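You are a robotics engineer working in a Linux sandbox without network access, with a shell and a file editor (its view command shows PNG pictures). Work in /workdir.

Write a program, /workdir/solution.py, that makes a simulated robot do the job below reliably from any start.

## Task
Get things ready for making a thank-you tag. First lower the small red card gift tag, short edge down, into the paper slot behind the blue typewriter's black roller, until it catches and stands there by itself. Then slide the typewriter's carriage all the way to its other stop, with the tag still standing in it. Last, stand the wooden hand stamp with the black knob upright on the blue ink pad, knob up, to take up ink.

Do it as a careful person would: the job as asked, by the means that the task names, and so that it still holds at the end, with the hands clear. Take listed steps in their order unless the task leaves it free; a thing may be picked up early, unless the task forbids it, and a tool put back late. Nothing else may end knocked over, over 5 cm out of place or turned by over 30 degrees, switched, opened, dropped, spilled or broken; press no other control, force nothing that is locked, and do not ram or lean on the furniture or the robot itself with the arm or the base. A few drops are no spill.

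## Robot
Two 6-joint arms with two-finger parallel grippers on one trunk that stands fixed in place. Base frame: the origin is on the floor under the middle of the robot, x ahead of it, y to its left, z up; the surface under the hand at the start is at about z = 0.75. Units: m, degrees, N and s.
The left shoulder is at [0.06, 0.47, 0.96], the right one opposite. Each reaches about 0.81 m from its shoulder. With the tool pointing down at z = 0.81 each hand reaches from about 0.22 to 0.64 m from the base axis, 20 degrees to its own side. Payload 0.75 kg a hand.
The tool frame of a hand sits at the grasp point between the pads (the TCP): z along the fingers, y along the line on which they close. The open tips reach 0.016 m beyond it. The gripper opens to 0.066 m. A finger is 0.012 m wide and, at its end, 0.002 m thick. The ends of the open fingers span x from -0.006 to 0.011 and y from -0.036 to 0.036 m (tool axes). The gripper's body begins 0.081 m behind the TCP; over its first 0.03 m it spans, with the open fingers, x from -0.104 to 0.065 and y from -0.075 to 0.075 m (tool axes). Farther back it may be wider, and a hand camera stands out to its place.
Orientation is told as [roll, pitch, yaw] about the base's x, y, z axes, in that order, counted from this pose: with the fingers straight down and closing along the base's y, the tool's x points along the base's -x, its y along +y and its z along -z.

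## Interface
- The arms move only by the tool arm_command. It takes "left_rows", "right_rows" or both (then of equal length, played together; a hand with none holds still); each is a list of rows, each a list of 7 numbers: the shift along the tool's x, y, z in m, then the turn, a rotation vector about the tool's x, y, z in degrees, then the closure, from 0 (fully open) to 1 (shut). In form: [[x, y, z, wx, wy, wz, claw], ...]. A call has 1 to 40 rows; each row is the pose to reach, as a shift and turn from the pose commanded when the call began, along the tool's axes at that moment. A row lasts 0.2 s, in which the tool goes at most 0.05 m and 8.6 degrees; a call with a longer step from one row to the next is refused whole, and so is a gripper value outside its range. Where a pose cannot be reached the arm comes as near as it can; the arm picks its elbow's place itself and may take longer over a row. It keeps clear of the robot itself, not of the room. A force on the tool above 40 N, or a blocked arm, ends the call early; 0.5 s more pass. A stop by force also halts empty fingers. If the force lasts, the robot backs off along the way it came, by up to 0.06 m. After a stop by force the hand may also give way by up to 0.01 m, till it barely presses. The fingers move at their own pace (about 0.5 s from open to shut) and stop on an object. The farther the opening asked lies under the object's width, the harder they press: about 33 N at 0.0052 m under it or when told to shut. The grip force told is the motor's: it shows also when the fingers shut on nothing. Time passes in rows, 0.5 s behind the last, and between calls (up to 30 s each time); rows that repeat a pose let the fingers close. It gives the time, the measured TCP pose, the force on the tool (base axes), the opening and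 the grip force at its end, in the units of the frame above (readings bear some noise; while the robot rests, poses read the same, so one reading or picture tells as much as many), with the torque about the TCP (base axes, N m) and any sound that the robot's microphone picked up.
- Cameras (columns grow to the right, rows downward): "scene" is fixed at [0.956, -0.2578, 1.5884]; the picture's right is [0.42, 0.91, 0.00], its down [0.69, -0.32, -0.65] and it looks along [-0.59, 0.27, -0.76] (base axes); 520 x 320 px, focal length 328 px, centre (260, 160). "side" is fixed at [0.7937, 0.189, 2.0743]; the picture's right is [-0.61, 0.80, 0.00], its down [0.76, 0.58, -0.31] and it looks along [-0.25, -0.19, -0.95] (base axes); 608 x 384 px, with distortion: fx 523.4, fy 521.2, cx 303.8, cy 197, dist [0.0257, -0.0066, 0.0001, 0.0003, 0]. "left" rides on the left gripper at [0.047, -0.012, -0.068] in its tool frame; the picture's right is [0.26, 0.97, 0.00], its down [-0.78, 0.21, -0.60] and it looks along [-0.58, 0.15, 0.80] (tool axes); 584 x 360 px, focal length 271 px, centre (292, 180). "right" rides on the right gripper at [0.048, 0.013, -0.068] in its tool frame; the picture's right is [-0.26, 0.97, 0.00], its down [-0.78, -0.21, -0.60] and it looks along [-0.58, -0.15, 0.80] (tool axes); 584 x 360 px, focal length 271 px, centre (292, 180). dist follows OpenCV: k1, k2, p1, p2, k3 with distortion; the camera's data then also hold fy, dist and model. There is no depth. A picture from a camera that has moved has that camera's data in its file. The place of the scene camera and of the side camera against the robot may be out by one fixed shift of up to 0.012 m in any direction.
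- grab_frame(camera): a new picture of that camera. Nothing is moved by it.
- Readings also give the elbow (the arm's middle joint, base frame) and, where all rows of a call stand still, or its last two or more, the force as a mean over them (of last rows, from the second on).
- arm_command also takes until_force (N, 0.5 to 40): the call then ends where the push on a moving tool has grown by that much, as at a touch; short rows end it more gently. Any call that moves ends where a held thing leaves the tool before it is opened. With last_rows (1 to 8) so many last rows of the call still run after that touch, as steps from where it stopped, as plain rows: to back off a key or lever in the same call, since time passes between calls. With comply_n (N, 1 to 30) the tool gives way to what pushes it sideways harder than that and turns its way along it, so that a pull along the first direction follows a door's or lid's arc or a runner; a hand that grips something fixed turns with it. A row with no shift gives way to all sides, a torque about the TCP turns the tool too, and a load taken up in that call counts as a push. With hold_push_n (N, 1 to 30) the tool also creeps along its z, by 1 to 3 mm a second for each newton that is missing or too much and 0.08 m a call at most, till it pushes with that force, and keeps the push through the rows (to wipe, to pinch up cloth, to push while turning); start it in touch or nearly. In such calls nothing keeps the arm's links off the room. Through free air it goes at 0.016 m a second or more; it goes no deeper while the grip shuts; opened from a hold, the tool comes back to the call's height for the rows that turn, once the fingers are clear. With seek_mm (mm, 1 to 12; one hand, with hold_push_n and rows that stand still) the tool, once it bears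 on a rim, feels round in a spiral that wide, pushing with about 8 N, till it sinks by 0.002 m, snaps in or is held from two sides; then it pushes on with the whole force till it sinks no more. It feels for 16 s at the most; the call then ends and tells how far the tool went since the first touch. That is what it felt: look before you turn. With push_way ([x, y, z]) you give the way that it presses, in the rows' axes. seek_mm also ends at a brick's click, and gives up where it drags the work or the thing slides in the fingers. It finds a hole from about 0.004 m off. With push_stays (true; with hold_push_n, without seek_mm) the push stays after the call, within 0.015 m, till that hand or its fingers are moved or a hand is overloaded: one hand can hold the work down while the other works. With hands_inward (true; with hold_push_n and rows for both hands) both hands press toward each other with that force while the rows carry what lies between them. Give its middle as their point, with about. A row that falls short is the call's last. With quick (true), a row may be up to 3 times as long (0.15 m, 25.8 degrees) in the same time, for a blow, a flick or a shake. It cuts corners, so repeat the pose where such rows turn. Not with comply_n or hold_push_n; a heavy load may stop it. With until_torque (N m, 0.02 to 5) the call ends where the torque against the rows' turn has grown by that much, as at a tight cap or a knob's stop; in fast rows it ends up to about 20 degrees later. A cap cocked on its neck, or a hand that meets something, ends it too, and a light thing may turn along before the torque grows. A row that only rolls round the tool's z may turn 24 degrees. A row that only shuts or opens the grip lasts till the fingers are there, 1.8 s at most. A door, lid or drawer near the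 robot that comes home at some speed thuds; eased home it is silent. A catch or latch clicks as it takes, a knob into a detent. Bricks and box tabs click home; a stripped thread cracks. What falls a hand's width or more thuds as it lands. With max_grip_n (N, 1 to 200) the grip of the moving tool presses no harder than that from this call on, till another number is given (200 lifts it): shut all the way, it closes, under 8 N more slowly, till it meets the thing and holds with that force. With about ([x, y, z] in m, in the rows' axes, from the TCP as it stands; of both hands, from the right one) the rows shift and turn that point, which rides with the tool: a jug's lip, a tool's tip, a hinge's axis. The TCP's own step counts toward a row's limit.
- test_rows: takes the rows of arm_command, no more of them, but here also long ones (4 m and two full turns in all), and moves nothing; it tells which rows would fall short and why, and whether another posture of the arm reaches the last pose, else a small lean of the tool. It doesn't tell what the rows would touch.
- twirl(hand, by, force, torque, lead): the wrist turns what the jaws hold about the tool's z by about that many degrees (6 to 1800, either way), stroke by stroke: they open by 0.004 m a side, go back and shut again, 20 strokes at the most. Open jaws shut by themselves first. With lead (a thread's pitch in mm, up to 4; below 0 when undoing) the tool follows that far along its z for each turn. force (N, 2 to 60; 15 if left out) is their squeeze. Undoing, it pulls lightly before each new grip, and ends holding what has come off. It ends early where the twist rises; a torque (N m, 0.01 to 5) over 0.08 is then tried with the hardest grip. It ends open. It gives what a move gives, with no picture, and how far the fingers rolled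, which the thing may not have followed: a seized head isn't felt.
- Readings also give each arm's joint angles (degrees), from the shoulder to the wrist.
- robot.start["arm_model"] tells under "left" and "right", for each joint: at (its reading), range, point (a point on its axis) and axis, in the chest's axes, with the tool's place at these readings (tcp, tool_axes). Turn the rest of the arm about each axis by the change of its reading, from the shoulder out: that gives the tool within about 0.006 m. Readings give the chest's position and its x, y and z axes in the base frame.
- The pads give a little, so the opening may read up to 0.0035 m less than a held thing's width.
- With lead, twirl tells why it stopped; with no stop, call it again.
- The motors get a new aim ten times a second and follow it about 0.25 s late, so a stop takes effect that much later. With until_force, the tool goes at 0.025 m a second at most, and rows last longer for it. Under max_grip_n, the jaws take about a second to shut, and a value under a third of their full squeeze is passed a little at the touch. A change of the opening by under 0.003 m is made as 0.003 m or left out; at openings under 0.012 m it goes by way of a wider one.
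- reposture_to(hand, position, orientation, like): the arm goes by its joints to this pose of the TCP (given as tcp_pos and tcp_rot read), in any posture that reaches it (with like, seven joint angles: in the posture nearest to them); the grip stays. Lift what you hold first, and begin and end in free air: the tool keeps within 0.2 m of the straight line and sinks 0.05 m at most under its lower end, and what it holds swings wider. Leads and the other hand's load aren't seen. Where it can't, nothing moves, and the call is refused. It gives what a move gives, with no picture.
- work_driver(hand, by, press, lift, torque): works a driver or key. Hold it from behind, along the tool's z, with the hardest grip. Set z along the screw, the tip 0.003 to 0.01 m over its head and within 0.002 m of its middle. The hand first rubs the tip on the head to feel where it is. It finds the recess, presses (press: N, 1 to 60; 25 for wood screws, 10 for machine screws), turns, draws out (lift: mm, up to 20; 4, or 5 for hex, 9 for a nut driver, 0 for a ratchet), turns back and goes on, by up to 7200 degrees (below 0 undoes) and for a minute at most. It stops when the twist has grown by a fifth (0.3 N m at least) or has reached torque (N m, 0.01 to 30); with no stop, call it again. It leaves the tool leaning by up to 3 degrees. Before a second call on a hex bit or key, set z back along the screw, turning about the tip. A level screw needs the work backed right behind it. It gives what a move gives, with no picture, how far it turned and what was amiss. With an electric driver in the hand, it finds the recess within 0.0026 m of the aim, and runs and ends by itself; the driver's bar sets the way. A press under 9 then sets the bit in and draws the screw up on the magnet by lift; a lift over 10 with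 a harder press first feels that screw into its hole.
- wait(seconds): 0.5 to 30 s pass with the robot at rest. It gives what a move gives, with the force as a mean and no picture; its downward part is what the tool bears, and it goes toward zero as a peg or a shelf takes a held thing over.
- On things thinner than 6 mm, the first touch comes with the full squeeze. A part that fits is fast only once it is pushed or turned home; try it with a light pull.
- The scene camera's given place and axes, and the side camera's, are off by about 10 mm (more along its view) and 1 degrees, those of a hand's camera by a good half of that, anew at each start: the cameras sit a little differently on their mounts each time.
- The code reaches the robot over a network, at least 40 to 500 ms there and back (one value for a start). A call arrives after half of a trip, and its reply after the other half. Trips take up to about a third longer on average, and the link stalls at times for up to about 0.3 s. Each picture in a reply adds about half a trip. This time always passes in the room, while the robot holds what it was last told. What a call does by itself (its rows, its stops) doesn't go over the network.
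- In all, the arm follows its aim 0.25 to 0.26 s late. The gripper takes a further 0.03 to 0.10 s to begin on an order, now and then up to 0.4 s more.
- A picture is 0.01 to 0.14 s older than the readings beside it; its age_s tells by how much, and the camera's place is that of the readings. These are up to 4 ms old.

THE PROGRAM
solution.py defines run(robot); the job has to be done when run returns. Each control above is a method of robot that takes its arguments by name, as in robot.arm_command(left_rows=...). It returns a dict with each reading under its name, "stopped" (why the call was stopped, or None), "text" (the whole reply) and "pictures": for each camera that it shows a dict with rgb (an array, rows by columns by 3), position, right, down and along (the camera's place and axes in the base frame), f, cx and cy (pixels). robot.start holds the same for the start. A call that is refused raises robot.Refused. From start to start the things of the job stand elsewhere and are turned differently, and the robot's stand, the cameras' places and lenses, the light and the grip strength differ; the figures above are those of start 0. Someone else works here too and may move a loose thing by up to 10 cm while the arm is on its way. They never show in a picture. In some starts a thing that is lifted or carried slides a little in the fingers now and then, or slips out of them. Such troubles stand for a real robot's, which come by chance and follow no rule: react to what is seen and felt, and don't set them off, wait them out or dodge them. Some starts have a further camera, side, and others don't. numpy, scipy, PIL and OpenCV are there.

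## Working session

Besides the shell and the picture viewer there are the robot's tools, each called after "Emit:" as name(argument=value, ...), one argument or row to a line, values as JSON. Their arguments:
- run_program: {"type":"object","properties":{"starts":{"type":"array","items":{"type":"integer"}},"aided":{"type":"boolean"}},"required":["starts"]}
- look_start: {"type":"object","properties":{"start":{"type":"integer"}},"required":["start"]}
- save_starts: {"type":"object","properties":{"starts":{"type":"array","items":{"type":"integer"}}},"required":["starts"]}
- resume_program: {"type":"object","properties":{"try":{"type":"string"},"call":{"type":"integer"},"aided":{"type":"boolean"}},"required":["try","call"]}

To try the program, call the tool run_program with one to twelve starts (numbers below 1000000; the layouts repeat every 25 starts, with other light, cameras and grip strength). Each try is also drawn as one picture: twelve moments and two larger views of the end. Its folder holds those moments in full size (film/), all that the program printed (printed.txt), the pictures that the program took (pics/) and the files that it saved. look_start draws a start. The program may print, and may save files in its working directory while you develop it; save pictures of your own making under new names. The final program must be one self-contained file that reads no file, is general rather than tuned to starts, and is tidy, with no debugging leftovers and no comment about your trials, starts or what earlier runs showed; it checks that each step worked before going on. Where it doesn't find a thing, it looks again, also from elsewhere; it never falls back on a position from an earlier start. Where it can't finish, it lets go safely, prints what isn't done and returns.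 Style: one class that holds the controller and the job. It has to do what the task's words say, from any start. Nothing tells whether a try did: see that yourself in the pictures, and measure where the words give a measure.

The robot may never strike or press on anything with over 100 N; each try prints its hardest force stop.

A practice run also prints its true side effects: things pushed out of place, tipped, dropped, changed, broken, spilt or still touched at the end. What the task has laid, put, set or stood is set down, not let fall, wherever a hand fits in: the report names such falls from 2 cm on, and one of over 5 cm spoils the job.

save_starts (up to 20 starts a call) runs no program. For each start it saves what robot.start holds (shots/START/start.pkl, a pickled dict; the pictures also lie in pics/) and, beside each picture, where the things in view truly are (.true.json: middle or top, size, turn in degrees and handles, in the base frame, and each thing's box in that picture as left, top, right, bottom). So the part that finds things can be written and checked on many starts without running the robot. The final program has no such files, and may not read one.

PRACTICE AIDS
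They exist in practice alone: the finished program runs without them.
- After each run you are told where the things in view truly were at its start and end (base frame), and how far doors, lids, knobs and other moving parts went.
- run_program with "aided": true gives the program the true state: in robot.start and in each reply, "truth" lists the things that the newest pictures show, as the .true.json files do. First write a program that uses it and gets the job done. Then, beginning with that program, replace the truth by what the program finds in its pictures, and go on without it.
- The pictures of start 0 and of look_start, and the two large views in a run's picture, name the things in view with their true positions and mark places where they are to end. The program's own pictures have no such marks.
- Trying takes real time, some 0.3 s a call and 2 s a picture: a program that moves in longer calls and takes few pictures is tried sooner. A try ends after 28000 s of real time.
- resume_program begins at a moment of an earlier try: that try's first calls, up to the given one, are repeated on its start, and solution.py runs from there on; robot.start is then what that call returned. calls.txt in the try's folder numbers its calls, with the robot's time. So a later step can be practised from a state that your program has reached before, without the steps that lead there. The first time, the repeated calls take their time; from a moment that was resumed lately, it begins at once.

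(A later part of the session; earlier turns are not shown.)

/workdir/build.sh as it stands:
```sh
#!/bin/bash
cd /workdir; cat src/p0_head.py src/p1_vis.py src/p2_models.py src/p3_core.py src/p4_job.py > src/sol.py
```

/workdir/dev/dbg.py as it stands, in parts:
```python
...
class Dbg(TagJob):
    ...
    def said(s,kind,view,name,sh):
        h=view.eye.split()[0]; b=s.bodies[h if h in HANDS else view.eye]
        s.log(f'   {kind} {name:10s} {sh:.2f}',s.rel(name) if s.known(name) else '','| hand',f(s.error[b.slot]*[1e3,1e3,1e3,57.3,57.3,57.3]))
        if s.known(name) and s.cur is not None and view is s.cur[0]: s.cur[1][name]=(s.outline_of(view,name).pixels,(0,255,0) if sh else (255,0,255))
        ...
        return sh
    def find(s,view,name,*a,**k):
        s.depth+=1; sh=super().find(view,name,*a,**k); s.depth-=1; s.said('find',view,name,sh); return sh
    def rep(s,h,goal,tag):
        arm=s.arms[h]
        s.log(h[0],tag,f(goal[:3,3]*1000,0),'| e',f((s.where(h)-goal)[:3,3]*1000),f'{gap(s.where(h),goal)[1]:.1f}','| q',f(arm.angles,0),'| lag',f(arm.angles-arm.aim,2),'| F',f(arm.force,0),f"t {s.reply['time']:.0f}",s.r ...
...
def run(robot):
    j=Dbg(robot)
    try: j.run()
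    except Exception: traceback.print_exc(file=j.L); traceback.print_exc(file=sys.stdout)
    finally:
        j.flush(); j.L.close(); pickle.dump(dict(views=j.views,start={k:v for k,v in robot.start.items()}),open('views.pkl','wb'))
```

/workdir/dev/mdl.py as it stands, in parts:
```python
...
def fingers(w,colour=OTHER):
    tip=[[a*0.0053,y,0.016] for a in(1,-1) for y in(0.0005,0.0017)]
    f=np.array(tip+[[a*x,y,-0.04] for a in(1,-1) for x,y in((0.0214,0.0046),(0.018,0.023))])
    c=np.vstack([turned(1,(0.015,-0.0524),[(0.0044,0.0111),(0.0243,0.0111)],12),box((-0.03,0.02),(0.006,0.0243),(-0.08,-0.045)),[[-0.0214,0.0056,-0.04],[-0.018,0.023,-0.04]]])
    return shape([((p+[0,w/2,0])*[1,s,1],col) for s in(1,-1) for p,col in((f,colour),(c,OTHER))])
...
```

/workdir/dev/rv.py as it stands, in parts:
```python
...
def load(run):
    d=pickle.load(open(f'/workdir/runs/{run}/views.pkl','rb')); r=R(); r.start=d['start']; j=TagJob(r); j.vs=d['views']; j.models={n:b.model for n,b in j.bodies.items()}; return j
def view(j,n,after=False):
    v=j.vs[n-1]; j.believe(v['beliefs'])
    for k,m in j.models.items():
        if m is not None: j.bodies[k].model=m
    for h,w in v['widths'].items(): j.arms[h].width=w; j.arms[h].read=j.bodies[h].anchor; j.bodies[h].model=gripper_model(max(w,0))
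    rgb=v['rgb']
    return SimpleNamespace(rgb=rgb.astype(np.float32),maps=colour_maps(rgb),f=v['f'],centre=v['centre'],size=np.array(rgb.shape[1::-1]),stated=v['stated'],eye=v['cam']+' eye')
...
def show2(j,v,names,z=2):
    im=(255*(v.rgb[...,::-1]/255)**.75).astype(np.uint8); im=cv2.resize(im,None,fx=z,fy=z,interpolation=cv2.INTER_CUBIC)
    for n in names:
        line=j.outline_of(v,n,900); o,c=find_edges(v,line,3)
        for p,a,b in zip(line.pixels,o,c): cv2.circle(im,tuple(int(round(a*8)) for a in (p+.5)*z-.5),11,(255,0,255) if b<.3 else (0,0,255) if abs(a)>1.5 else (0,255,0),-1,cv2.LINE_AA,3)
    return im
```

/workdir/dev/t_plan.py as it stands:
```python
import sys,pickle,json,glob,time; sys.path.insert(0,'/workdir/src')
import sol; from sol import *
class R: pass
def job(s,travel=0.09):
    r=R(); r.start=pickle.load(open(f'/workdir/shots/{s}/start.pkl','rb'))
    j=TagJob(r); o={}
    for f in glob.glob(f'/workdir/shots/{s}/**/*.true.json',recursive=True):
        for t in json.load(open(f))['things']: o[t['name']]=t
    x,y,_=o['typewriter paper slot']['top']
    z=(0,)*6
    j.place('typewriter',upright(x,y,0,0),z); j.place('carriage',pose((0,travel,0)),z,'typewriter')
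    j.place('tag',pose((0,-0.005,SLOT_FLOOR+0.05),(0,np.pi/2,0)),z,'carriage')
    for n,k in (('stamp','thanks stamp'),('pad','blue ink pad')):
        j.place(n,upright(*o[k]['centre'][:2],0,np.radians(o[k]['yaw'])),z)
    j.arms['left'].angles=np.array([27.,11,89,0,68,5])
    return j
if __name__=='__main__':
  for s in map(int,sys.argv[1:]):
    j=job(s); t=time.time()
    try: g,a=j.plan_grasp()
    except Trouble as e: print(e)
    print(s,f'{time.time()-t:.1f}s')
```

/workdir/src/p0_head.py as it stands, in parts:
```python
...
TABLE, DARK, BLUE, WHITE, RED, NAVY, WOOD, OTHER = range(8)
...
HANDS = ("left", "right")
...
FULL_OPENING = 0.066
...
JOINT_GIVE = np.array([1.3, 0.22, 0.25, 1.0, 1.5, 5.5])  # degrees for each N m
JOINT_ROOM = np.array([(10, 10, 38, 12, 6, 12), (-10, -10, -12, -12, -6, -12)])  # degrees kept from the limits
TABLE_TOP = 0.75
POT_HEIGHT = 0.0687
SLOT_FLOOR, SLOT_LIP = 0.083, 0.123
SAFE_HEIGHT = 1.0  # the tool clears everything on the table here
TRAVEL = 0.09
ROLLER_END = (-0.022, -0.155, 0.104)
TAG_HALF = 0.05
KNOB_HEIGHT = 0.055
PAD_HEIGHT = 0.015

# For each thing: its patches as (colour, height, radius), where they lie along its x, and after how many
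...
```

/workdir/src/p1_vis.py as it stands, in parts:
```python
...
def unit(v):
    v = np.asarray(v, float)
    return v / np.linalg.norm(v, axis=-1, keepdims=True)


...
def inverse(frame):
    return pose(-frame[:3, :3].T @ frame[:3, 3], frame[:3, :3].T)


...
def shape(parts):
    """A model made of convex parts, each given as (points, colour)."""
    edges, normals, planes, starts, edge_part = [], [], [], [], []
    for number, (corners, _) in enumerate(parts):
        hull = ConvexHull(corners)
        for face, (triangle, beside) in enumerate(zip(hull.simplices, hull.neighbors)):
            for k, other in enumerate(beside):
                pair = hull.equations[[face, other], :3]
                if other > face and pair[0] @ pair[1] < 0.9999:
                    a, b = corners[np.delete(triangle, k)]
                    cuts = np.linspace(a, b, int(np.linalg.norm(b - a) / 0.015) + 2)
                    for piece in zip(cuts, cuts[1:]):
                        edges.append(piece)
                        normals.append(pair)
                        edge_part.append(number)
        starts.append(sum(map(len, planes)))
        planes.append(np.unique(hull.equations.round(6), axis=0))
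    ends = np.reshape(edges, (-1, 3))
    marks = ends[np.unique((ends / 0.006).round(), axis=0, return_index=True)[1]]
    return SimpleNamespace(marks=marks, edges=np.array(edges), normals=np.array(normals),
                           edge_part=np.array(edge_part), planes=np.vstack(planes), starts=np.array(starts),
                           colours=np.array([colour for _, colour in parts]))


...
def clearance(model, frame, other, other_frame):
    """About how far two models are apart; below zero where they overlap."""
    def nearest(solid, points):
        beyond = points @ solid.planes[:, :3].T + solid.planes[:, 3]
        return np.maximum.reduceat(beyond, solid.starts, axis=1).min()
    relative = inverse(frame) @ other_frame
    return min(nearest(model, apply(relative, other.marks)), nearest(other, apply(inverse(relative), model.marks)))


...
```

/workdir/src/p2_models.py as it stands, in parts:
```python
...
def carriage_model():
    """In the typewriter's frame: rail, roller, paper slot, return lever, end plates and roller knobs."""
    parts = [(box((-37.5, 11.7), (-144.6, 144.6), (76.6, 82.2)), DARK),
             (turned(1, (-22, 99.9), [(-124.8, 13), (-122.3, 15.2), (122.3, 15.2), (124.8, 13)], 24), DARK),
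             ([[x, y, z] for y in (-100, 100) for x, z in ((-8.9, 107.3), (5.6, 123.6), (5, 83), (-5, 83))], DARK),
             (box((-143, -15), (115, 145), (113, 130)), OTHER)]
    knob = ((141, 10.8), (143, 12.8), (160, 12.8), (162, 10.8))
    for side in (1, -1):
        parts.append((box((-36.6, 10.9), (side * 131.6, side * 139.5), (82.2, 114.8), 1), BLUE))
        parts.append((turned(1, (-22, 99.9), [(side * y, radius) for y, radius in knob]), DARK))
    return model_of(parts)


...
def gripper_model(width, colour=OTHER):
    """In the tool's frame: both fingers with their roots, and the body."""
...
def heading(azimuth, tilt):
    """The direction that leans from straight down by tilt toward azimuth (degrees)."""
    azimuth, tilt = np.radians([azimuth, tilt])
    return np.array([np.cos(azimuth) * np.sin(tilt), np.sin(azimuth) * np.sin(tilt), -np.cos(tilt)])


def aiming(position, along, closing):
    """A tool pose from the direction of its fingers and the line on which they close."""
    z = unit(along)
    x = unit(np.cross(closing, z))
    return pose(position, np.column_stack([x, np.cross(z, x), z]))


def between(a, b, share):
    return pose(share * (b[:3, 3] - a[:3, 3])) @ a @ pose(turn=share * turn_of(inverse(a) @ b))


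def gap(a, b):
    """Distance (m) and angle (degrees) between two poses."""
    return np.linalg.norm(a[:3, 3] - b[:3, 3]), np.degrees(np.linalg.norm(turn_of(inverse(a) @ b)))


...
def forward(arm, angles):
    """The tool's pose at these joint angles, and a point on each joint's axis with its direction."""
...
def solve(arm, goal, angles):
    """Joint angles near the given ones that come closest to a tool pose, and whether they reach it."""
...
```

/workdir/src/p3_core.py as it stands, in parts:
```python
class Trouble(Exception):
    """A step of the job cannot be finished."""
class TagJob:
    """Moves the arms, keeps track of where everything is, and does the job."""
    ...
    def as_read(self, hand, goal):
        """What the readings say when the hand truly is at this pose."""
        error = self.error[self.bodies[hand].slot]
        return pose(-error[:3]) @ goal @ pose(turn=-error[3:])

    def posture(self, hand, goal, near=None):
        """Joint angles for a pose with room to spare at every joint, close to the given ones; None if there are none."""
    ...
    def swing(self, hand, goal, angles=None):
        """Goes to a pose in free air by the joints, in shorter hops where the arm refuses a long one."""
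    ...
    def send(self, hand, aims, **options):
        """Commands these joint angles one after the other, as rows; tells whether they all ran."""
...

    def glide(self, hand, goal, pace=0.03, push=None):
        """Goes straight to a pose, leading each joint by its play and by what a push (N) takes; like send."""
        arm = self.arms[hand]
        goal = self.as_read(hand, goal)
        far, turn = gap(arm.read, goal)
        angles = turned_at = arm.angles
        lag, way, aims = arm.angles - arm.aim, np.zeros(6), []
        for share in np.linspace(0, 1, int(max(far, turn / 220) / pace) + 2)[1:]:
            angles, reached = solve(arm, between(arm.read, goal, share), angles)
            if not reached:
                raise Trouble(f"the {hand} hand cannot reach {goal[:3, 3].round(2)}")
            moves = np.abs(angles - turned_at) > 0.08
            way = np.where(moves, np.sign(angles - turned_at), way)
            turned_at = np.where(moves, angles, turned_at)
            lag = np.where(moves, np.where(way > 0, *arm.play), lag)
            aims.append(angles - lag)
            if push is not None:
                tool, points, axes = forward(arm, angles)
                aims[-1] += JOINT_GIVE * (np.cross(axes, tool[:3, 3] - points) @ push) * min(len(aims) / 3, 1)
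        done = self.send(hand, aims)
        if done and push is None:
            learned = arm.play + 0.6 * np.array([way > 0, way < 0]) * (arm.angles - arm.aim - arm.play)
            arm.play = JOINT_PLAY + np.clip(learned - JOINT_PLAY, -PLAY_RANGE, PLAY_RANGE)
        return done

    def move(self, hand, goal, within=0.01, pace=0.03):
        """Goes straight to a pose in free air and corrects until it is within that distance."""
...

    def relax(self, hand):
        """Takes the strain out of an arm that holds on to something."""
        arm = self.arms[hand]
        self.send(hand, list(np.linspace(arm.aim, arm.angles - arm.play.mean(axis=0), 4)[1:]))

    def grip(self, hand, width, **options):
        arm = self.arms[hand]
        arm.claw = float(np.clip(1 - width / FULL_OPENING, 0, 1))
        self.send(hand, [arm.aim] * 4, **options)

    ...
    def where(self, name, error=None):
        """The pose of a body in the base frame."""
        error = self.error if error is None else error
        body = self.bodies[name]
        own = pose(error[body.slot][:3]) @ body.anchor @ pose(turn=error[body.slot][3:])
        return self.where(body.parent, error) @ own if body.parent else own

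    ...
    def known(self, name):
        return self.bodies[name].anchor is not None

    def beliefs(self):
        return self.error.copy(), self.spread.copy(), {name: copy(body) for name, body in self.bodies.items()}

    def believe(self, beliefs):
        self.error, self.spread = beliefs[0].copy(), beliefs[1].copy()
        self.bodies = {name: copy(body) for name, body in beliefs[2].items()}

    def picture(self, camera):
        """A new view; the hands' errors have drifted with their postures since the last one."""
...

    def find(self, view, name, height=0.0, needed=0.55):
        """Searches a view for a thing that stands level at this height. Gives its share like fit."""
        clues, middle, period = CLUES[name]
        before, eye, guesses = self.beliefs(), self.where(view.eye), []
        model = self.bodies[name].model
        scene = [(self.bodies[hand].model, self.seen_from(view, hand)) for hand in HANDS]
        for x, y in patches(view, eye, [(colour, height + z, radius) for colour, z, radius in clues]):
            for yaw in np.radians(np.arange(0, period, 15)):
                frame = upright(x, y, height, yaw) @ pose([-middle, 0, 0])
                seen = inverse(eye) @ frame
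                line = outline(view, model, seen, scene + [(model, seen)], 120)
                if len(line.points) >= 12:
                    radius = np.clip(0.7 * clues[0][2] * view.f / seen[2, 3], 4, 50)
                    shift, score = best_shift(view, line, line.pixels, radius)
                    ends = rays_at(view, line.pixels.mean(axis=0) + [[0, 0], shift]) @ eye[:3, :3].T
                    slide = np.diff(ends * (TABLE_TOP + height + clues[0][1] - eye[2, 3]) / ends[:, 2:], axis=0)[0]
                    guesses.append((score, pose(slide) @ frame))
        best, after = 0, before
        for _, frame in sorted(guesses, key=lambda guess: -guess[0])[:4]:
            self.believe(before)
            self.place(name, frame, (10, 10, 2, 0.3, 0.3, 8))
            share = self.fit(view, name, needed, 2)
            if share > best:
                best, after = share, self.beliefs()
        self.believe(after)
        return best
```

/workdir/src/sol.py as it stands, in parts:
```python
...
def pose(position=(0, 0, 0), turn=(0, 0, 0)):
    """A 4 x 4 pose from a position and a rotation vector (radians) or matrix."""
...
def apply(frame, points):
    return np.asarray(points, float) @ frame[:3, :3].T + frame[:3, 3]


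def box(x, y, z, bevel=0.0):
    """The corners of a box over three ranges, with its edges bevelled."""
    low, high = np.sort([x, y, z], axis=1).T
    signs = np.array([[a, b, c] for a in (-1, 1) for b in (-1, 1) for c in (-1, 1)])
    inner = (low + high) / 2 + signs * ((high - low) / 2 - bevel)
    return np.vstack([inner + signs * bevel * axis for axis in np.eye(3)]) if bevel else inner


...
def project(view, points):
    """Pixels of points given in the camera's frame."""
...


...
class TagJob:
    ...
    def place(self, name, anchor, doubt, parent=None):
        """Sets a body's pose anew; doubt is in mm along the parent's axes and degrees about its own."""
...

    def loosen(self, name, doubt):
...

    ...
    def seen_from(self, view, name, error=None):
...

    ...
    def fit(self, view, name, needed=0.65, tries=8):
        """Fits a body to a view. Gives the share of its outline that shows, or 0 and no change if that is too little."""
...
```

```bash
cd /workdir/dev && cat > t3.py <<'E'
from rv import *
tiles=[]
parts=[box((-142,-107),(127,133),(112,136)),[[x,y,z] for y in (126,134) for x,z in ((-108,120),(-108,128),(-55,126),(-15,120),(-15,112))],box((-253, -234), (-72, 72), (18, 38))]
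for run,n,tr in (('014_start24',28,90),('014_start24',10,0),('013_start1',25,88.6),('014_start5',10,0)):
    j=load(run); v=view(j,n); h=v.eye.split()[0]
    j.loosen(h,(5,5,5,2,2,2)); j.place('carriage',pose((0,tr/1000,0)),(0,)*6,'typewriter')
    print(j.fit(v,'typewriter',tries=12),j.fit(v,'carriage',0.3))
    im=show2(j,v,['carriage'],3)
    for k,p in enumerate(parts):
        px=project(v,apply(j.seen_from(v,'carriage' if k<2 else 'typewriter'),np.array(p)/1000))
        cv2.polylines(im,[cv2.convexHull(((px+.5)*3).astype(np.int32))],True,(0,0,255),1)
    tiles.append(im[:700,:1000] if n==10 else im[300:1000,:1000])
cv2.imwrite('../view/m.jpg',np.vstack([np.hstack(tiles[:2]),np.hstack(tiles[2:])]))
E
python3 t3.py
```

```text
1.0 0.9896907216494846
0.9704433497536946 0.9591836734693877
0.9874213836477987 0.8760330578512396
0.9649122807017544 0.9666666666666667
```

View /workdir/view/m.jpg

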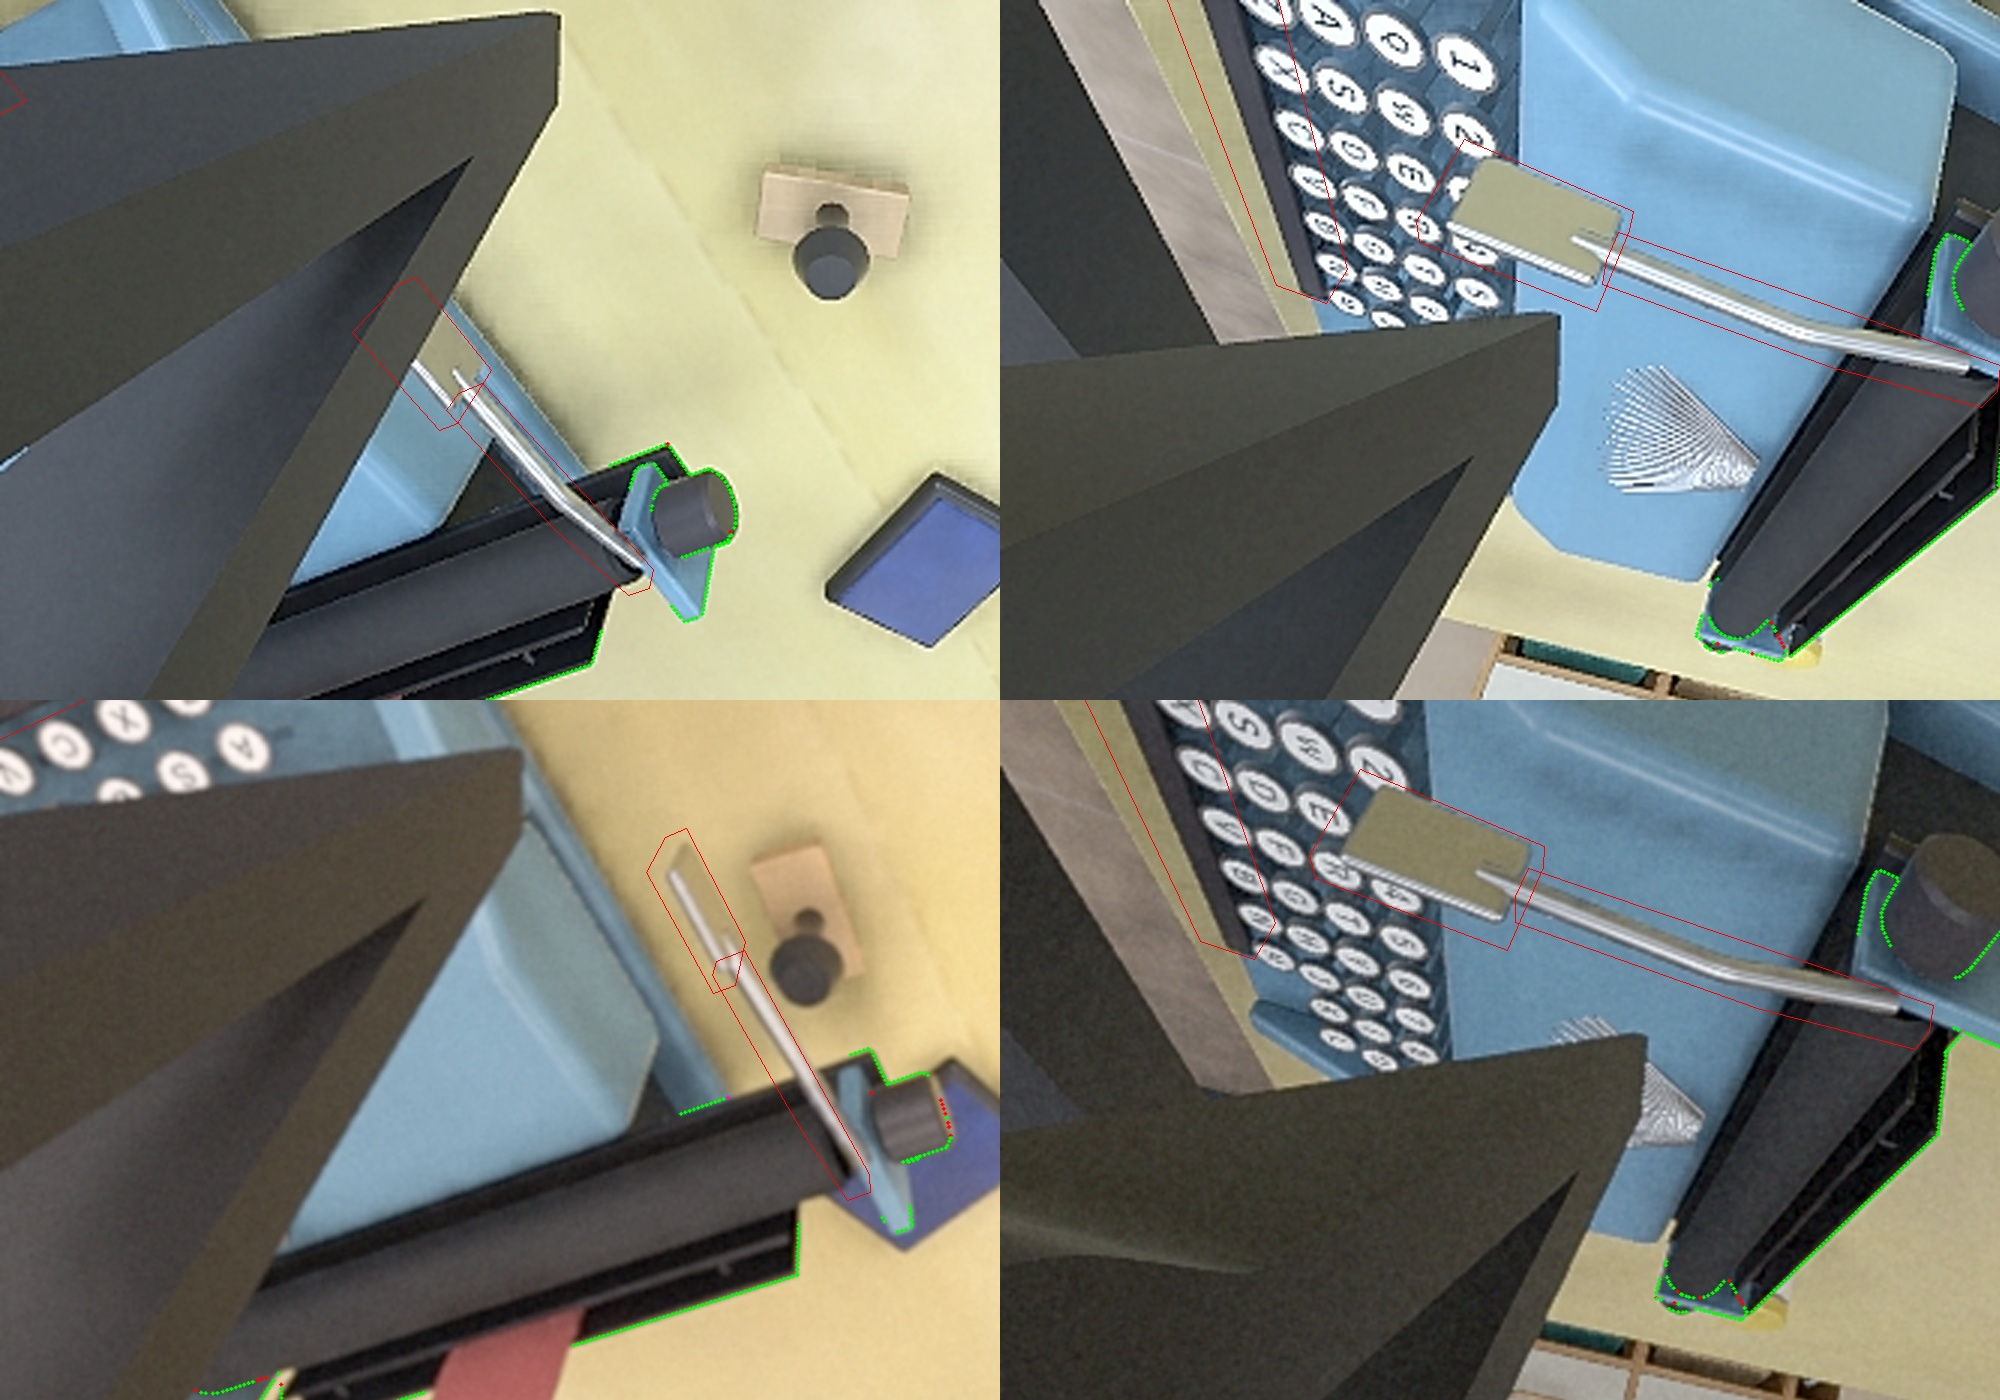

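```bash
cd /workdir && python3 - <<'E'
p='src/p2_models.py'; s=open(p).read()
s=s.replace("""             (box((-143, -15), (115, 145), (113, 130)), OTHER)]""","""             ([[x, y, z] for y in (126, 134) for x, z in ((-108, 120), (-108, 128), (-15, 120), (-15, 112))], OTHER),
             (box((-140, -107), (127, 133), (112, 134)), OTHER)]""")
open(p,'w').write(s)
import glob
for p in ('src/p0_head.py','src/p1_vis.py'):
    s=open(p).read()
    s=s.replace("""                           colours=np.array([colour for _, colour in parts]))""","""                           bounds=np.array([[corners.min(axis=0), corners.max(axis=0)] for corners, _ in parts]),
                           colours=np.array([colour for _, colour in parts]))""")
    s=s.replace("""        beyond = points @ solid.planes[:, :3].T + solid.planes[:, 3]
        return np.maximum.reduceat(beyond, solid.starts, axis=1).min()""","""        beyond = np.maximum.reduceat(points @ solid.planes[:, :3].T + solid.planes[:, 3], solid.starts, axis=1)
        boxed = np.clip(points[:, None], solid.bounds[:, 0], solid.bounds[:, 1])
        return np.maximum(beyond, np.linalg.norm(points[:, None] - boxed, axis=2)).min()""")
    s=s.replace('"""About how far two models are apart; below zero where they overlap."""','"""About how far two models are apart."""')
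    open(p,'w').write(s)
p='src/p3_core.py'; s=open(p).read()
s=s.replace('''    def glide(self, hand, goal, pace=0.03, push=None):
        """Goes straight to a pose, leading each joint by its play and by what a push (N) takes; like send."""''','''    def glide(self, hand, goal, pace=0.03, free=True):
        """Goes straight to a pose, leading each joint by the play that its friction causes; like send."""''')
s=s.replace('''            if push is not None:
                tool, points, axes = forward(arm, angles)
                aims[-1] += JOINT_GIVE * (np.cross(axes, tool[:3, 3] - points) @ push) * min(len(aims) / 3, 1)
        done = self.send(hand, aims)
        if done and push is None:''','''        done = self.send(hand, aims)
        if done and free:''')
s=s.replace('''    def relax(self, hand):''','''    def haul(self, hand, goal, force):
        """Draws what the hand holds to a pose, leading each joint by its play and by what the force (N) takes."""
        arm = self.arms[hand]
        angles = solve(arm, self.as_read(hand, goal), arm.angles)[0]
        tool, points, axes = forward(arm, angles)
        way = solve(arm, pose(0.005 * unit(force)) @ tool, angles)[0] - angles
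        aim = angles - np.where(way > 0, *arm.play) + JOINT_GIVE * (np.cross(axes, tool[:3, 3] - points) @ force)
        rows = int(gap(forward(arm, arm.aim)[0], forward(arm, aim)[0])[0] / 0.008) + 2
        self.send(hand, list(np.linspace(arm.aim, aim, rows + 1)[1:]))

    def relax(self, hand):''')
s=s.replace('''    def find(self, view''','''    def refit(self, view, name, doubt):
        """Fits a body that has hardly shifted or, failing that, has shifted by about the doubt given; like fit."""
        before = self.beliefs()
        best, after = 0, before
        for scale in (0.15, 1):
            self.believe(before)
            self.loosen(name, scale * np.array(doubt))
            share = self.fit(view, name, max(0.65, best + 0.05), 4)
            if share:
                best, after = share, self.beliefs()
            if best > 0.88:
                break
        self.believe(after)
        return best

    def find(self, view''')
s=s.replace("def find(self, view, name, height=0.0, needed=0.55)","def find(self, view, name, height=0.0, needed=0.7)")
open(p,'w').write(s)
p='src/p0_head.py'; s=open(p).read()
s=s.replace("PAD_HEIGHT = 0.015\n","""KNOB_OPENING = 0.05
PAD_HEIGHT = 0.015
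TAG_SLIDES, STAMP_SLIDES = (6, 0.6, 6, 1.2, 1.2, 10), (6, 1.5, 6, 6, 12, 12)  # mm and degrees, in the fingers
LOOKOUTS = {"left": [(0.35, 0.25), (0.55, 0.25), (0.35, 0.42), (0.55, 0.42), (0.25, 0.15), (0.62, 0.12)],
            "right": [(0.52, -0.33), (0.42, -0.12), (0.4, -0.4), (0.6, -0.2), (0.55, -0.48)]}
""")
open(p,'w').write(s)
E
cat > src/p4_job.py <<'E'

    def spot(self, view, name, height=0.0):
        """Finds a loose thing in a view, near where it was or anywhere else."""
        before = self.beliefs()
        near = self.known(name) and self.bodies[name].parent is None and self.refit(view, name, (12, 12, 0, 0, 0, 8))
        if near < 0.85:
            after = self.beliefs()
            self.believe(before)
            if self.find(view, name, height, max(0.7, near + 0.1)):
                return True
            self.believe(after)
        return near > 0

    def see_typewriter(self, view, search=False):
        """Fits the typewriter and its carriage to a view; tells whether the typewriter showed."""
        seen = self.known("typewriter") and self.fit(view, "typewriter", 0.75)
        if not seen and not (search and self.find(view, "typewriter", 0, 0.8)):
            return False
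        if not self.known("carriage"):
            self.place("carriage", pose(), (0.5, 2, 0.7, 0, 0, 0), "typewriter")
        self.fit(view, "carriage")
        return True

    def overlook(self, hand, x, y):
        """A pose at a safe height from which the hand's camera sees a place on the table, clear of the fingers."""
        out = np.array([x, y]) - self.arms[hand].points[0, :2]
        azimuth = np.degrees(np.arctan2(out[1], out[0]))
        tilt = np.clip(100 * (np.linalg.norm(out) - 0.45), -15, 25)
        tool = aiming((0, 0, SAFE_HEIGHT), heading(azimuth, tilt), heading(azimuth + 90, 90))
        eye = self.bodies[hand + " eye"].anchor[:3, 3]
        seen = apply(tool, eye + 0.33 * unit([-0.38, -5 * eye[1], 1]))
        return pose((x - seen[0], y - seen[1], 0)) @ tool

    def seek(self, hand, name, height=0.0):
        """Looks for a loose thing with a hand's camera: first where it was last seen, then from other places."""
        places = [self.where(name)[:2, 3]] if self.known(name) else []
        for x, y in places + LOOKOUTS[hand]:
            if self.posture(hand, self.overlook(hand, x, y)) is not None:
                self.swing(hand, self.overlook(hand, x, y))
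                view = self.picture(hand)
                self.see_typewriter(view)
                if self.spot(view, name, height):
                    return
        raise Trouble(f"the {name} is nowhere to be seen")

    def survey(self):
        """Learns where each hand's camera sits from the fingers that it shows, and finds the typewriter."""
        for hand, side in zip(HANDS, (1, -1)):
            for x, y in ((0.38, 0.48), (0.45, 0.42), (0.42, 0.56)):
                self.swing(hand, aiming((x, side * y, SAFE_HEIGHT), heading(180, 15), (0, 1, 0)))
                view = self.picture(hand)
                self.bodies[hand].model = gripper_model(self.arms[hand].width, DARK)
                if self.fit(view, hand, 0.75, 20):
                    break
            else:
                raise Trouble(f"the {hand} camera does not show the fingers")
        for camera in self.fixed_cameras:
            view = self.picture(camera)
            if not self.known("typewriter"):
                self.see_typewriter(view, True)
            for name, height in (("tag", POT_HEIGHT), ("pad", 0)):
                if not self.known(name):
                    self.find(view, name, height)
        places = [apply(self.where("typewriter"), (-0.14, -0.07, 0))[:2]] if self.known("typewriter") else []
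        for x, y in places + [(0.36, -0.12), (0.3, -0.2), (0.4, -0.05)]:
            self.swing("right", aiming((x, y, SAFE_HEIGHT), heading(180, 10), (0, 1, 0)))
            if self.see_typewriter(self.picture("right"), True):
                return
        raise Trouble("the typewriter is nowhere to be seen")

    # ------------------------------------------------------------ the tag

    def tag_in_slot(self, height):
        """The tag's pose with its foot at this height. It comes in a little from the side, toward the slot's middle."""
        aside = 0.005 + 0.4 * (height - SLOT_FLOOR)
        return self.where("carriage") @ pose((0, -aside, height + TAG_HALF), (0, np.pi / 2, 0))

    def tag_foot(self):
        """The middle of the tag's lower edge in the carriage's frame, and how far the tag leans (degrees)."""
        tag = inverse(self.where("carriage")) @ self.where("tag")
        return apply(tag, (TAG_HALF, 0, 0)), np.degrees(np.arccos(np.clip(-tag[2, 0], -1, 1)))

    def take_tag(self):
        """Takes the tag by the corner that overhangs its pot; tells whether it is in the hand."""
        self.seek("right", "tag", POT_HEIGHT)
        corner = (-0.041, -0.02, 0)
        for lean in (30, 35, 40, 45, 50):
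            held = inverse(aiming(corner, heading(lean, 90), (0, 0, 1)))
            angles = self.posture("right", self.tag_in_slot(SLOT_LIP + 0.03) @ inverse(held))
            if angles is not None and angles[2] > 48:
                break

        def goal(back, up):
            grasp = aiming(corner, heading(lean, 80), (0, 0, 1))
            return pose((0, 0, up)) @ self.where("tag") @ grasp @ pose((0, 0, -back))

        self.swing("right", goal(0.08, 0.13))
        self.grip("right", 0.032)
        for back, up in ((0.08, 0.03), (0.04, 0.004), (0, 0.004)):
            self.move("right", goal(back, up), 0.003 if back else 0.002, 0.03 if back else 0.015)
            if not self.spot(self.picture("right"), "tag", POT_HEIGHT) or \
                    gap(self.where("right"), goal(back, up))[0] > 0.006 + 0.4 * back:
                self.back_off("right", 0.08 - back)
                return False
        self.grip("right", 0)
        lying = self.where("tag")
        self.place("tag", held, (3, 0.5, 3, 1.5, 1.5, 3), "right")
        self.move("right", pose((0, 0, 0.05)) @ self.where("right"), pace=0.015)
        holds = self.refit(self.picture("right"), "tag", TAG_SLIDES)
        self.move("right", pose((0, 0, 0.17)) @ self.where("right"))
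        if not holds:
            self.place("tag", lying, (10, 10, 2, 0.3, 0.3, 8))
            self.grip("right", FULL_OPENING)
        return holds

    def back_off(self, hand, distance):
        """Draws the hand back along its fingers and lifts it to the safe height."""
        self.move(hand, self.where(hand) @ pose((0, 0, -distance)), pace=0.015)
        self.move(hand, pose((0, 0, max(SAFE_HEIGHT - self.where(hand)[2, 3], 0))) @ self.where(hand))

    def watch_tag(self):
        """Fits the typewriter and the tag to both hands' views; tells whether the tag showed."""
        seen = False
        for hand in HANDS:
            view = self.picture(hand)
            self.see_typewriter(view)
            seen |= self.refit(view, "tag", TAG_SLIDES) > 0
        return seen

    def carry_tag(self, height):
        return self.tag_in_slot(height) @ inverse(self.where("tag")) @ self.where("right")

    def lower_tag(self):
        """Lowers the tag into the slot in stages; tells whether it has come down to the slot's floor."""
        for height in (*np.add(SLOT_LIP, (0.05, 0.025, 0.006, -0.005, -0.02)), SLOT_FLOOR - 0.001):
            moved = self.glide("right", self.carry_tag(height), 0.008, height > SLOT_LIP)
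            if not self.watch_tag():
                raise Trouble("the tag is no longer in the fingers")
            foot, lean = self.tag_foot()
            if not moved or height < SLOT_LIP + 0.01 and (abs(foot[0]) > 0.004 or foot[2] > height + 0.006 or lean > 8):
                return False
        return True

    def insert_tag(self):
        if not any(self.take_tag() for _ in range(4)):
            raise Trouble("the tag could not be picked up")
        self.swing("left", self.where("carriage") @ aiming((-0.06, 0.2, 0.22), heading(-80, 28), (1, 0.17, 0)))
        self.see_typewriter(self.picture("left"))
        self.swing("right", pose((0, -0.03, 0)) @ self.carry_tag(SLOT_LIP + 0.08))
        for _ in range(4):
            if self.lower_tag():
                break
            self.move("right", pose((0, -0.02, SLOT_LIP + 0.06 - self.tag_foot()[0][2])) @ self.where("right"), pace=0.015)
            self.watch_tag()
        else:
            raise Trouble("the tag does not go into the slot")
        self.place("tag", inverse(self.where("carriage")) @ self.where("tag"), (2, 2, 1, 2, 5, 2), "carriage")
        self.grip("right", 0.03)
        self.move("right", self.where("right") @ pose((0, 0, -0.06)), pace=0.015)
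        self.check_tag(self.watch_tag())

    def check_tag(self, seen):
        foot, lean = self.tag_foot()
        if not seen or foot[2] > SLOT_FLOOR + 0.008 or abs(foot[0]) > 0.006 or lean > 15:
            raise Trouble("the tag does not stand in the slot")

    # ------------------------------------------------------------ the carriage

    def travel(self):
        return (inverse(self.where("typewriter")) @ self.where("carriage"))[1, 3]

    def push_carriage(self):
        """Takes the roller's right knob and pushes the carriage along until it goes no farther."""
        def knob(back, up):
            return self.where("carriage") @ aiming(np.add(ROLLER_END, (0, -back, up)), heading(90, 35), (1, 0, 0))

        self.move("right", knob(0.03, 0.1))
        self.grip("right", 0.045)
        self.move("right", knob(0.015, 0.04), 0.004)
        self.see_typewriter(self.picture("right"))
        self.move("right", knob(0, 0), 0.003, 0.015)
        self.grip("right", 0, max_grip_n=20)
        start, along = self.where("right"), self.where("typewriter")[:3, 1]
        first = aim = travel = self.travel()
        force, stalls = 5, 0
        while self.arms["right"].width > 0.018 and force < 25 and travel < TRAVEL + 0.012:
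            aim = min(aim, travel + 0.002) + np.clip(TRAVEL + 0.002 - travel, 0.002, 0.03)
            self.haul("right", pose((aim - first) * along) @ start, force * along)
            last, travel = travel, first + (self.where("right") - start)[:3, 3] @ along
            stalls = stalls + 1 if travel - last < 0.0007 else 0
            print(f'{travel*1000:.1f}/{force:.0f}',end=' ')
            if stalls >= 2 and travel > TRAVEL - 0.002:
                break
            force += 3 if stalls or aim - travel > 0.004 else 0
        self.relax("right")
        self.grip("right", 0.04, max_grip_n=200)
        self.place("carriage", pose((0, min(travel, TRAVEL), 0)), (0.5, 4, 0.7, 0, 0, 0), "typewriter")
        self.loosen("typewriter", (2, 2, 0, 0, 0, 0.5))
        self.move("right", pose((0, -0.02, 0.05)) @ self.where("right"), pace=0.015)
        self.move("right", knob(0.04, 0.15))

    def slide_carriage(self):
        for _ in range(3):
            self.push_carriage()
            self.swing("right", self.where("typewriter") @ aiming((-0.16, -0.03, 0.26), heading(180, 5), (0, 1, 0)))
            view = self.picture("right")
            seen = self.see_typewriter(view, True) and self.refit(view, "carriage", (0, 25, 0, 0, 0, 0))
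            self.check_tag(self.refit(view, "tag", (3, 8, 2, 2, 8, 8)))
            if seen and self.travel() > TRAVEL - 0.003:
                self.swing("right", aiming((0.35, -0.35, SAFE_HEIGHT), heading(0, 0), (0, 1, 0)))
                return
            self.swing("right", self.where("carriage") @ aiming(np.add(ROLLER_END, (0, -0.04, 0.15)), heading(90, 35), (1, 0, 0)))
        raise Trouble("the carriage does not go to its other stop")

    # ------------------------------------------------------------ the stamp

    def lane(self, tool):
        """The way out from a grasp: a little up, back along the fingers, then straight up."""
        back = pose((0, 0, 0.012)) @ tool @ pose((0, 0, -0.08))
        return [tool, back, pose((0, 0, SAFE_HEIGHT - back[2, 3])) @ back]

    def lane_cost(self, tool, held, travel, near=None):
        """How awkward a grasp's lane is for the left arm with the carriage so far along; the joint angles at its top."""
        arm, (low, back, top) = self.arms["left"], self.lane(tool)
        gripper, carriage = gripper_model(KNOB_OPENING), self.where("typewriter") @ pose((0, travel, 0))
        obstacles = [(self.bodies["typewriter"].model, self.where("typewriter")), (self.bodies["carriage"].model, carriage),
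                     (self.bodies["tag"].model, carriage @ inverse(self.where("carriage")) @ self.where("tag"))]
        steps = [low, between(low, back, 0.3), between(low, back, 0.65), back, between(back, top, 0.4), top]
        room = apply(low, gripper.marks)[:, 2].min() - TABLE_TOP - 0.005
        for step in steps:
            for other in obstacles:
                room = min(room, clearance(gripper, step, *other),
                           clearance(self.bodies["stamp"].model, step @ held, *other) + 0.005)
                if room < 0.006:
                    return np.inf, None
        cost, angles = 0, self.posture("left", low, near)
        if angles is None:
            return np.inf, None
        for step in steps:
            angles, reached = solve(arm, self.as_read("left", step), angles)
            if not reached or abs(angles[4]) < 15 or np.abs(angles - np.clip(angles, *(arm.limits + JOINT_ROOM))).max() > 3:
                return np.inf, None
            cost = max(cost, max(0, 35 - abs(angles[4])) + max(0, 55 - angles[2]) + 0.1 * abs(angles[3]))
        return cost + 3000 * max(0, 0.025 - room), angles

    def stamp_on_pad(self, yaw):
        return self.where("pad") @ pose((0, 0, PAD_HEIGHT), (0, 0, np.radians(yaw)))

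    def plan_setting(self, held, near):
        """The best way to stand the stamp, held like this, on the pad: its cost, its turn on the pad, joint angles."""
        options = []
        for yaw in (0, 180, 15, -15, 165, 195, 30, -30, 150, 210, 60, -60, 120, 240, 90, 270):
            askew = 0.4 * abs((yaw + 90) % 180 - 90)
            if options and min(options)[0] < askew + 8:
                break
            cost, angles = self.lane_cost(self.stamp_on_pad(yaw) @ inverse(held), held, TRAVEL, near)
            if angles is not None:
                options.append((cost + askew + 0.04 * np.abs(angles - near).sum(), yaw, angles))
        return min(options, default=(np.inf, None, None))

    def plan_grasp(self, travel):
        """The best grasp on the stamp's knob: its cost, its pose on the stamp and the joint angles atop its lane."""
        best = (np.inf, None, None)
        for tilt in (0, 20, 35, 50, 60):
            if best[0] < tilt + 15:
                break
            picks = []
            for azimuth in range(0, 360, 30):
                for side in (1, -1) if tilt else (1,):
                    grasp = aiming((0, 0, KNOB_HEIGHT), heading(azimuth, tilt), heading(azimuth + 90 * side, 90))
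                    cost, angles = self.lane_cost(self.where("stamp") @ grasp, inverse(grasp), travel)
                    if angles is not None:
                        picks.append((cost + tilt + 0.04 * np.abs(angles - self.arms["left"].angles).sum(), grasp, angles))
            for cost, grasp, angles in sorted(picks, key=lambda pick: pick[0]):
                if cost + 8 < best[0]:
                    cost += self.plan_setting(inverse(grasp), angles)[0]
                    best = (cost, grasp, angles) if cost < best[0] else best
        print('plan',round(best[0],1),best[1] is not None and (np.degrees(np.arccos(-best[1][2,2])).round(),best[2].round()))
        return best

    def take_stamp(self):
        """Takes the stamp by its knob and lifts it; tells whether it is in the hand."""
        self.seek("left", "stamp")
        _, grasp, angles = self.plan_grasp(self.travel())
        if grasp is None:
            raise Trouble("there is no clear way to take the stamp to the pad")
        planned = self.where("stamp")
        self.swing("left", None, angles)
        self.grip("left", KNOB_OPENING)
        for back in (0.09, 0.04, 0):
            self.move("left", self.where("stamp") @ grasp @ pose((0, 0, -back)), 0.003 + 0.05 * back, 0.015 + 0.2 * back)
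            view = self.picture("left")
            seen = self.spot(view, "stamp")
            far, turn = gap(planned, self.where("stamp"))
            if not seen or far > 0.025 or turn > 20:
                self.back_off("left", 0.09 - back)
                return False
        self.grip("left", 0)
        if not self.holds_stamp():
            self.grip("left", KNOB_OPENING)
            self.back_off("left", 0.09)
            return False
        standing = self.where("stamp")
        self.place("stamp", inverse(grasp), (3, 1, 3, 2, 5, 5), "left")
        low, back, top = self.lane(self.where("left"))
        self.move("left", pose((0, 0, 0.012)) @ low, pace=0.01)
        self.move("left", back, pace=0.02)
        self.move("left", top)
        if not self.holds_stamp():
            self.place("stamp", standing, (10, 10, 2, 0.3, 0.3, 8))
            self.grip("left", FULL_OPENING)
            return False
        self.refit(self.picture("left"), "stamp", STAMP_SLIDES)
        return True

    def holds_stamp(self):
        return self.bodies["stamp"].model is not None and self.arms["left"].claw == 1 and self.arms["left"].width > 0.012

    def fetch_stamp(self):
        if not any(self.take_stamp() for _ in range(4)):
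            raise Trouble("the stamp could not be picked up")

    def set_stamp(self):
        """Stands the stamp on the pad; tells whether it has let go of it there."""
        def goal():
            return self.stamp_on_pad(yaw) @ inverse(self.where("stamp")) @ self.where("left")

        _, yaw, angles = self.plan_setting(inverse(self.where("left")) @ self.where("stamp"), self.arms["left"].angles)
        if yaw is None:
            raise Trouble("there is no clear way to the pad")
        print('set',_,yaw,angles.round())
        planned = self.where("pad")
        self.swing("left", None, angles)
        for back in (None, 0.08, 0):
            if back is not None:
                self.move("left", pose((0, 0, 0.012)) @ goal() @ pose((0, 0, -back)), 0.004, 0.015 + 0.2 * back)
            view = self.picture("left")
            seen = self.spot(view, "pad")
            self.refit(view, "stamp", STAMP_SLIDES)
            far, turn = gap(planned, self.where("pad"))
            if not self.holds_stamp() or back is not None and not seen or far > 0.025 or turn > 20:
                self.back_off("left", 0 if back is None else 0.08 - back)
                return False
        self.glide("left", pose((0, 0, -0.003)) @ goal(), 0.004, False)
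        self.relax("left")
        self.place("stamp", self.stamp_on_pad(yaw), (3, 3, 1, 1, 1, 3))
        self.grip("left", KNOB_OPENING)
        self.move("left", self.lane(self.where("left"))[1], pace=0.015)
        view = self.picture("left")
        self.fit(view, "pad")
        self.refit(view, "stamp", (8, 8, 2, 3, 3, 8))
        self.back_off("left", 0)
        return True

    def run(self):
        self.survey()
        self.insert_tag()
        self.move("left", pose((0, 0.05, 0.04)) @ self.where("left"))
        self.seek("left", "pad")
        self.seek("left", "stamp")
        if self.plan_grasp(TRAVEL)[0] > self.plan_grasp(0)[0] + 15:
            self.fetch_stamp()
        self.slide_carriage()
        for _ in range(4):
            if not self.holds_stamp():
                self.fetch_stamp()
            if self.set_stamp():
                break
            self.seek("left", "pad")


def run(robot):
    TagJob(robot).run()
E
python3 - <<'E'
p='/workdir/dev/dbg.py'; s=open(p).read()
s=s.replace('''    def find(s,''','''    def refit(s,view,name,*a,**k):
        s.depth+=1; sh=super().refit(view,name,*a,**k); s.depth-=1; s.said('refi',view,name,sh); return sh
    def haul(s,h,goal,*a,**k):
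        r=super().haul(h,goal,*a,**k); s.rep(h,goal,'haul'); return r
    def find(s,''')
s=s.replace("""except Exception: traceback.print_exc(file=j.L); traceback.print_exc(file=sys.stdout)""","""except Exception as e: traceback.print_exc(file=j.L); print('FAILED',repr(e),[x.name for x in traceback.extract_tb(e.__traceback__)][2:])""")
open(p,'w').write(s)
E
./build.sh; cd dev; sed -i 's/try: g,a=j.plan_grasp()/try: j.plan_grasp(0.09); j.plan_grasp(0)/' t_plan.py; python3 t_plan.py $(seq 0 24) | paste - - - | sed 's/np.float64//g; s/array//g; s/  */ /g'
```

```text
plan 66.5 ((35.0), ([ 29., -4., 114., 37., 71., 82.]))	plan 66.5 ((35.0), ([ 29., -4., 114., 37., 71., 82.]))	0 76.3s
plan inf False	plan 74.2 ((20.0), ([ 35., -1., 105., 0., 56., -0.]))	1 20.6s
plan 104.1 ((20.0), ([19., 8., 93., 20., 81., 81.]))	plan 90.7 ((20.0), ([22., 17., 81., 17., 93., 56.]))	2 49.7s
plan 106.9 ((50.0), ([ 12., 4., 111., 54., 71., 73.]))	plan 33.6 ((20.0), ([31., 24., 70., 16., 97., 55.]))	3 14.9s
plan 45.4 ((20.0), ([23., 7., 94., 5., 97., 14.]))	plan 34.7 ((20.0), ([31., 8., 94., -3., 98., -8.]))	4 26.5s
plan 6.5 ((0.0), ([ 33., -6., 109., 0., 78., 36.]))	plan 5.3 ((0.0), ([ 33., -6., 109., 0., 78., 6.]))	5 1.1s
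plan 11.0 ((0.0), ([ 20., -16., 119., 0., 78., 15.]))	plan 11.0 ((0.0), ([ 20., -16., 119., 0., 78., 15.]))	6 1.1s
plan 87.1 ((35.0), ([ 17., 1., 108., 34., 53., -68.]))	plan 53.9 ((35.0), ([ 14., 31., 63., 32., 100., 68.]))	7 34.8s
plan 85.7 ((35.0), ([ 70., -1., 110., -37., 69., -87.]))	plan 15.7 ((0.0), ([47., 8., 91., 0., 81., 57.]))	8 3.3s
plan 101.4 ((50.0), ([ 15., 1., 115., 56., 63., 78.]))	plan 32.3 ((20.0), ([ 32., 5., 97., 18., 67., -63.]))	9 2.3s
plan 107.3 ((35.0), ([ 22., -20., 129., 37., 60., -81.]))	plan 107.3 ((35.0), ([ 22., -20., 129., 37., 60., -81.]))	10 50.3s
plan 20.4 ((0.0), ([ 15., 0., 101., -0., 79., -9.]))	plan 20.4 ((0.0), ([ 15., 0., 101., -0., 79., -9.]))	11 6.6s
plan 43.9 ((20.0), ([ 49., -7., 112., 19., 66., -67.]))	plan 42.2 ((20.0), ([ 49., -7., 112., 19., 66., -67.]))	12 15.4s
plan 6.1 ((0.0), ([ 22., -4., 106., 0., 78., 25.]))	plan 5.7 ((0.0), ([ 22., -4., 106., -0., 78., -5.]))	13 1.0s
plan 61.1 ((20.0), ([ 32., -8., 113., 15., 61., -47.]))	plan 7.5 ((0.0), ([41., 6., 95., 0., 80., 28.]))	14 2.8s
plan 125.8 ((50.0), ([ 25., -2., 119., 59., 44., 92.]))	plan 34.6 ((20.0), ([ 38., 9., 92., 14., 63., -42.]))	15 1.5s
plan 24.4 ((0.0), ([ 27., -4., 106., 0., 78., 31.]))	plan 6.4 ((0.0), ([ 27., -4., 106., -0., 78., 1.]))	16 0.9s
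plan 115.2 ((50.0), ([ 15., 3., 112., 55., 67., 76.]))	plan 33.0 ((20.0), ([ 33., 6., 96., 19., 69., -68.]))	17 1.6s
plan 35.0 ((20.0), ([ 35., -0., 104., 1., 96., 3.]))	plan 35.0 ((20.0), ([ 35., -0., 104., 1., 96., 3.]))	18 22.0s
plan 93.7 ((35.0), ([ 74., -6., 115., -37., 70., -84.]))	plan 66.4 ((20.0), ([37., 14., 85., 15., 94., 46.]))	19 22.1s
plan inf False	plan inf False	20 23.3s
plan 30.0 ((0.0), ([ 49., -7., 110., 0., 77., 19.]))	plan 30.0 ((0.0), ([ 49., -7., 110., 0., 77., 19.]))	21 9.4s
plan 7.0 ((0.0), ([13., 4., 97., 0., 79., 17.]))	plan 7.0 ((0.0), ([13., 4., 97., 0., 79., 17.]))	22 1.2s
plan 76.1 ((20.0), ([ 57., 30., 61., -13., 105., -40.]))	plan 32.0 ((20.0), ([ 39., 4., 99., 18., 67., -63.]))	23 4.9s
plan 50.8 ((20.0), ([ 24., 8., 94., 20., 72., -75.]))	plan 50.8 ((20.0), ([ 24., 8., 94., 20., 72., -75.]))	24 40.2s
```

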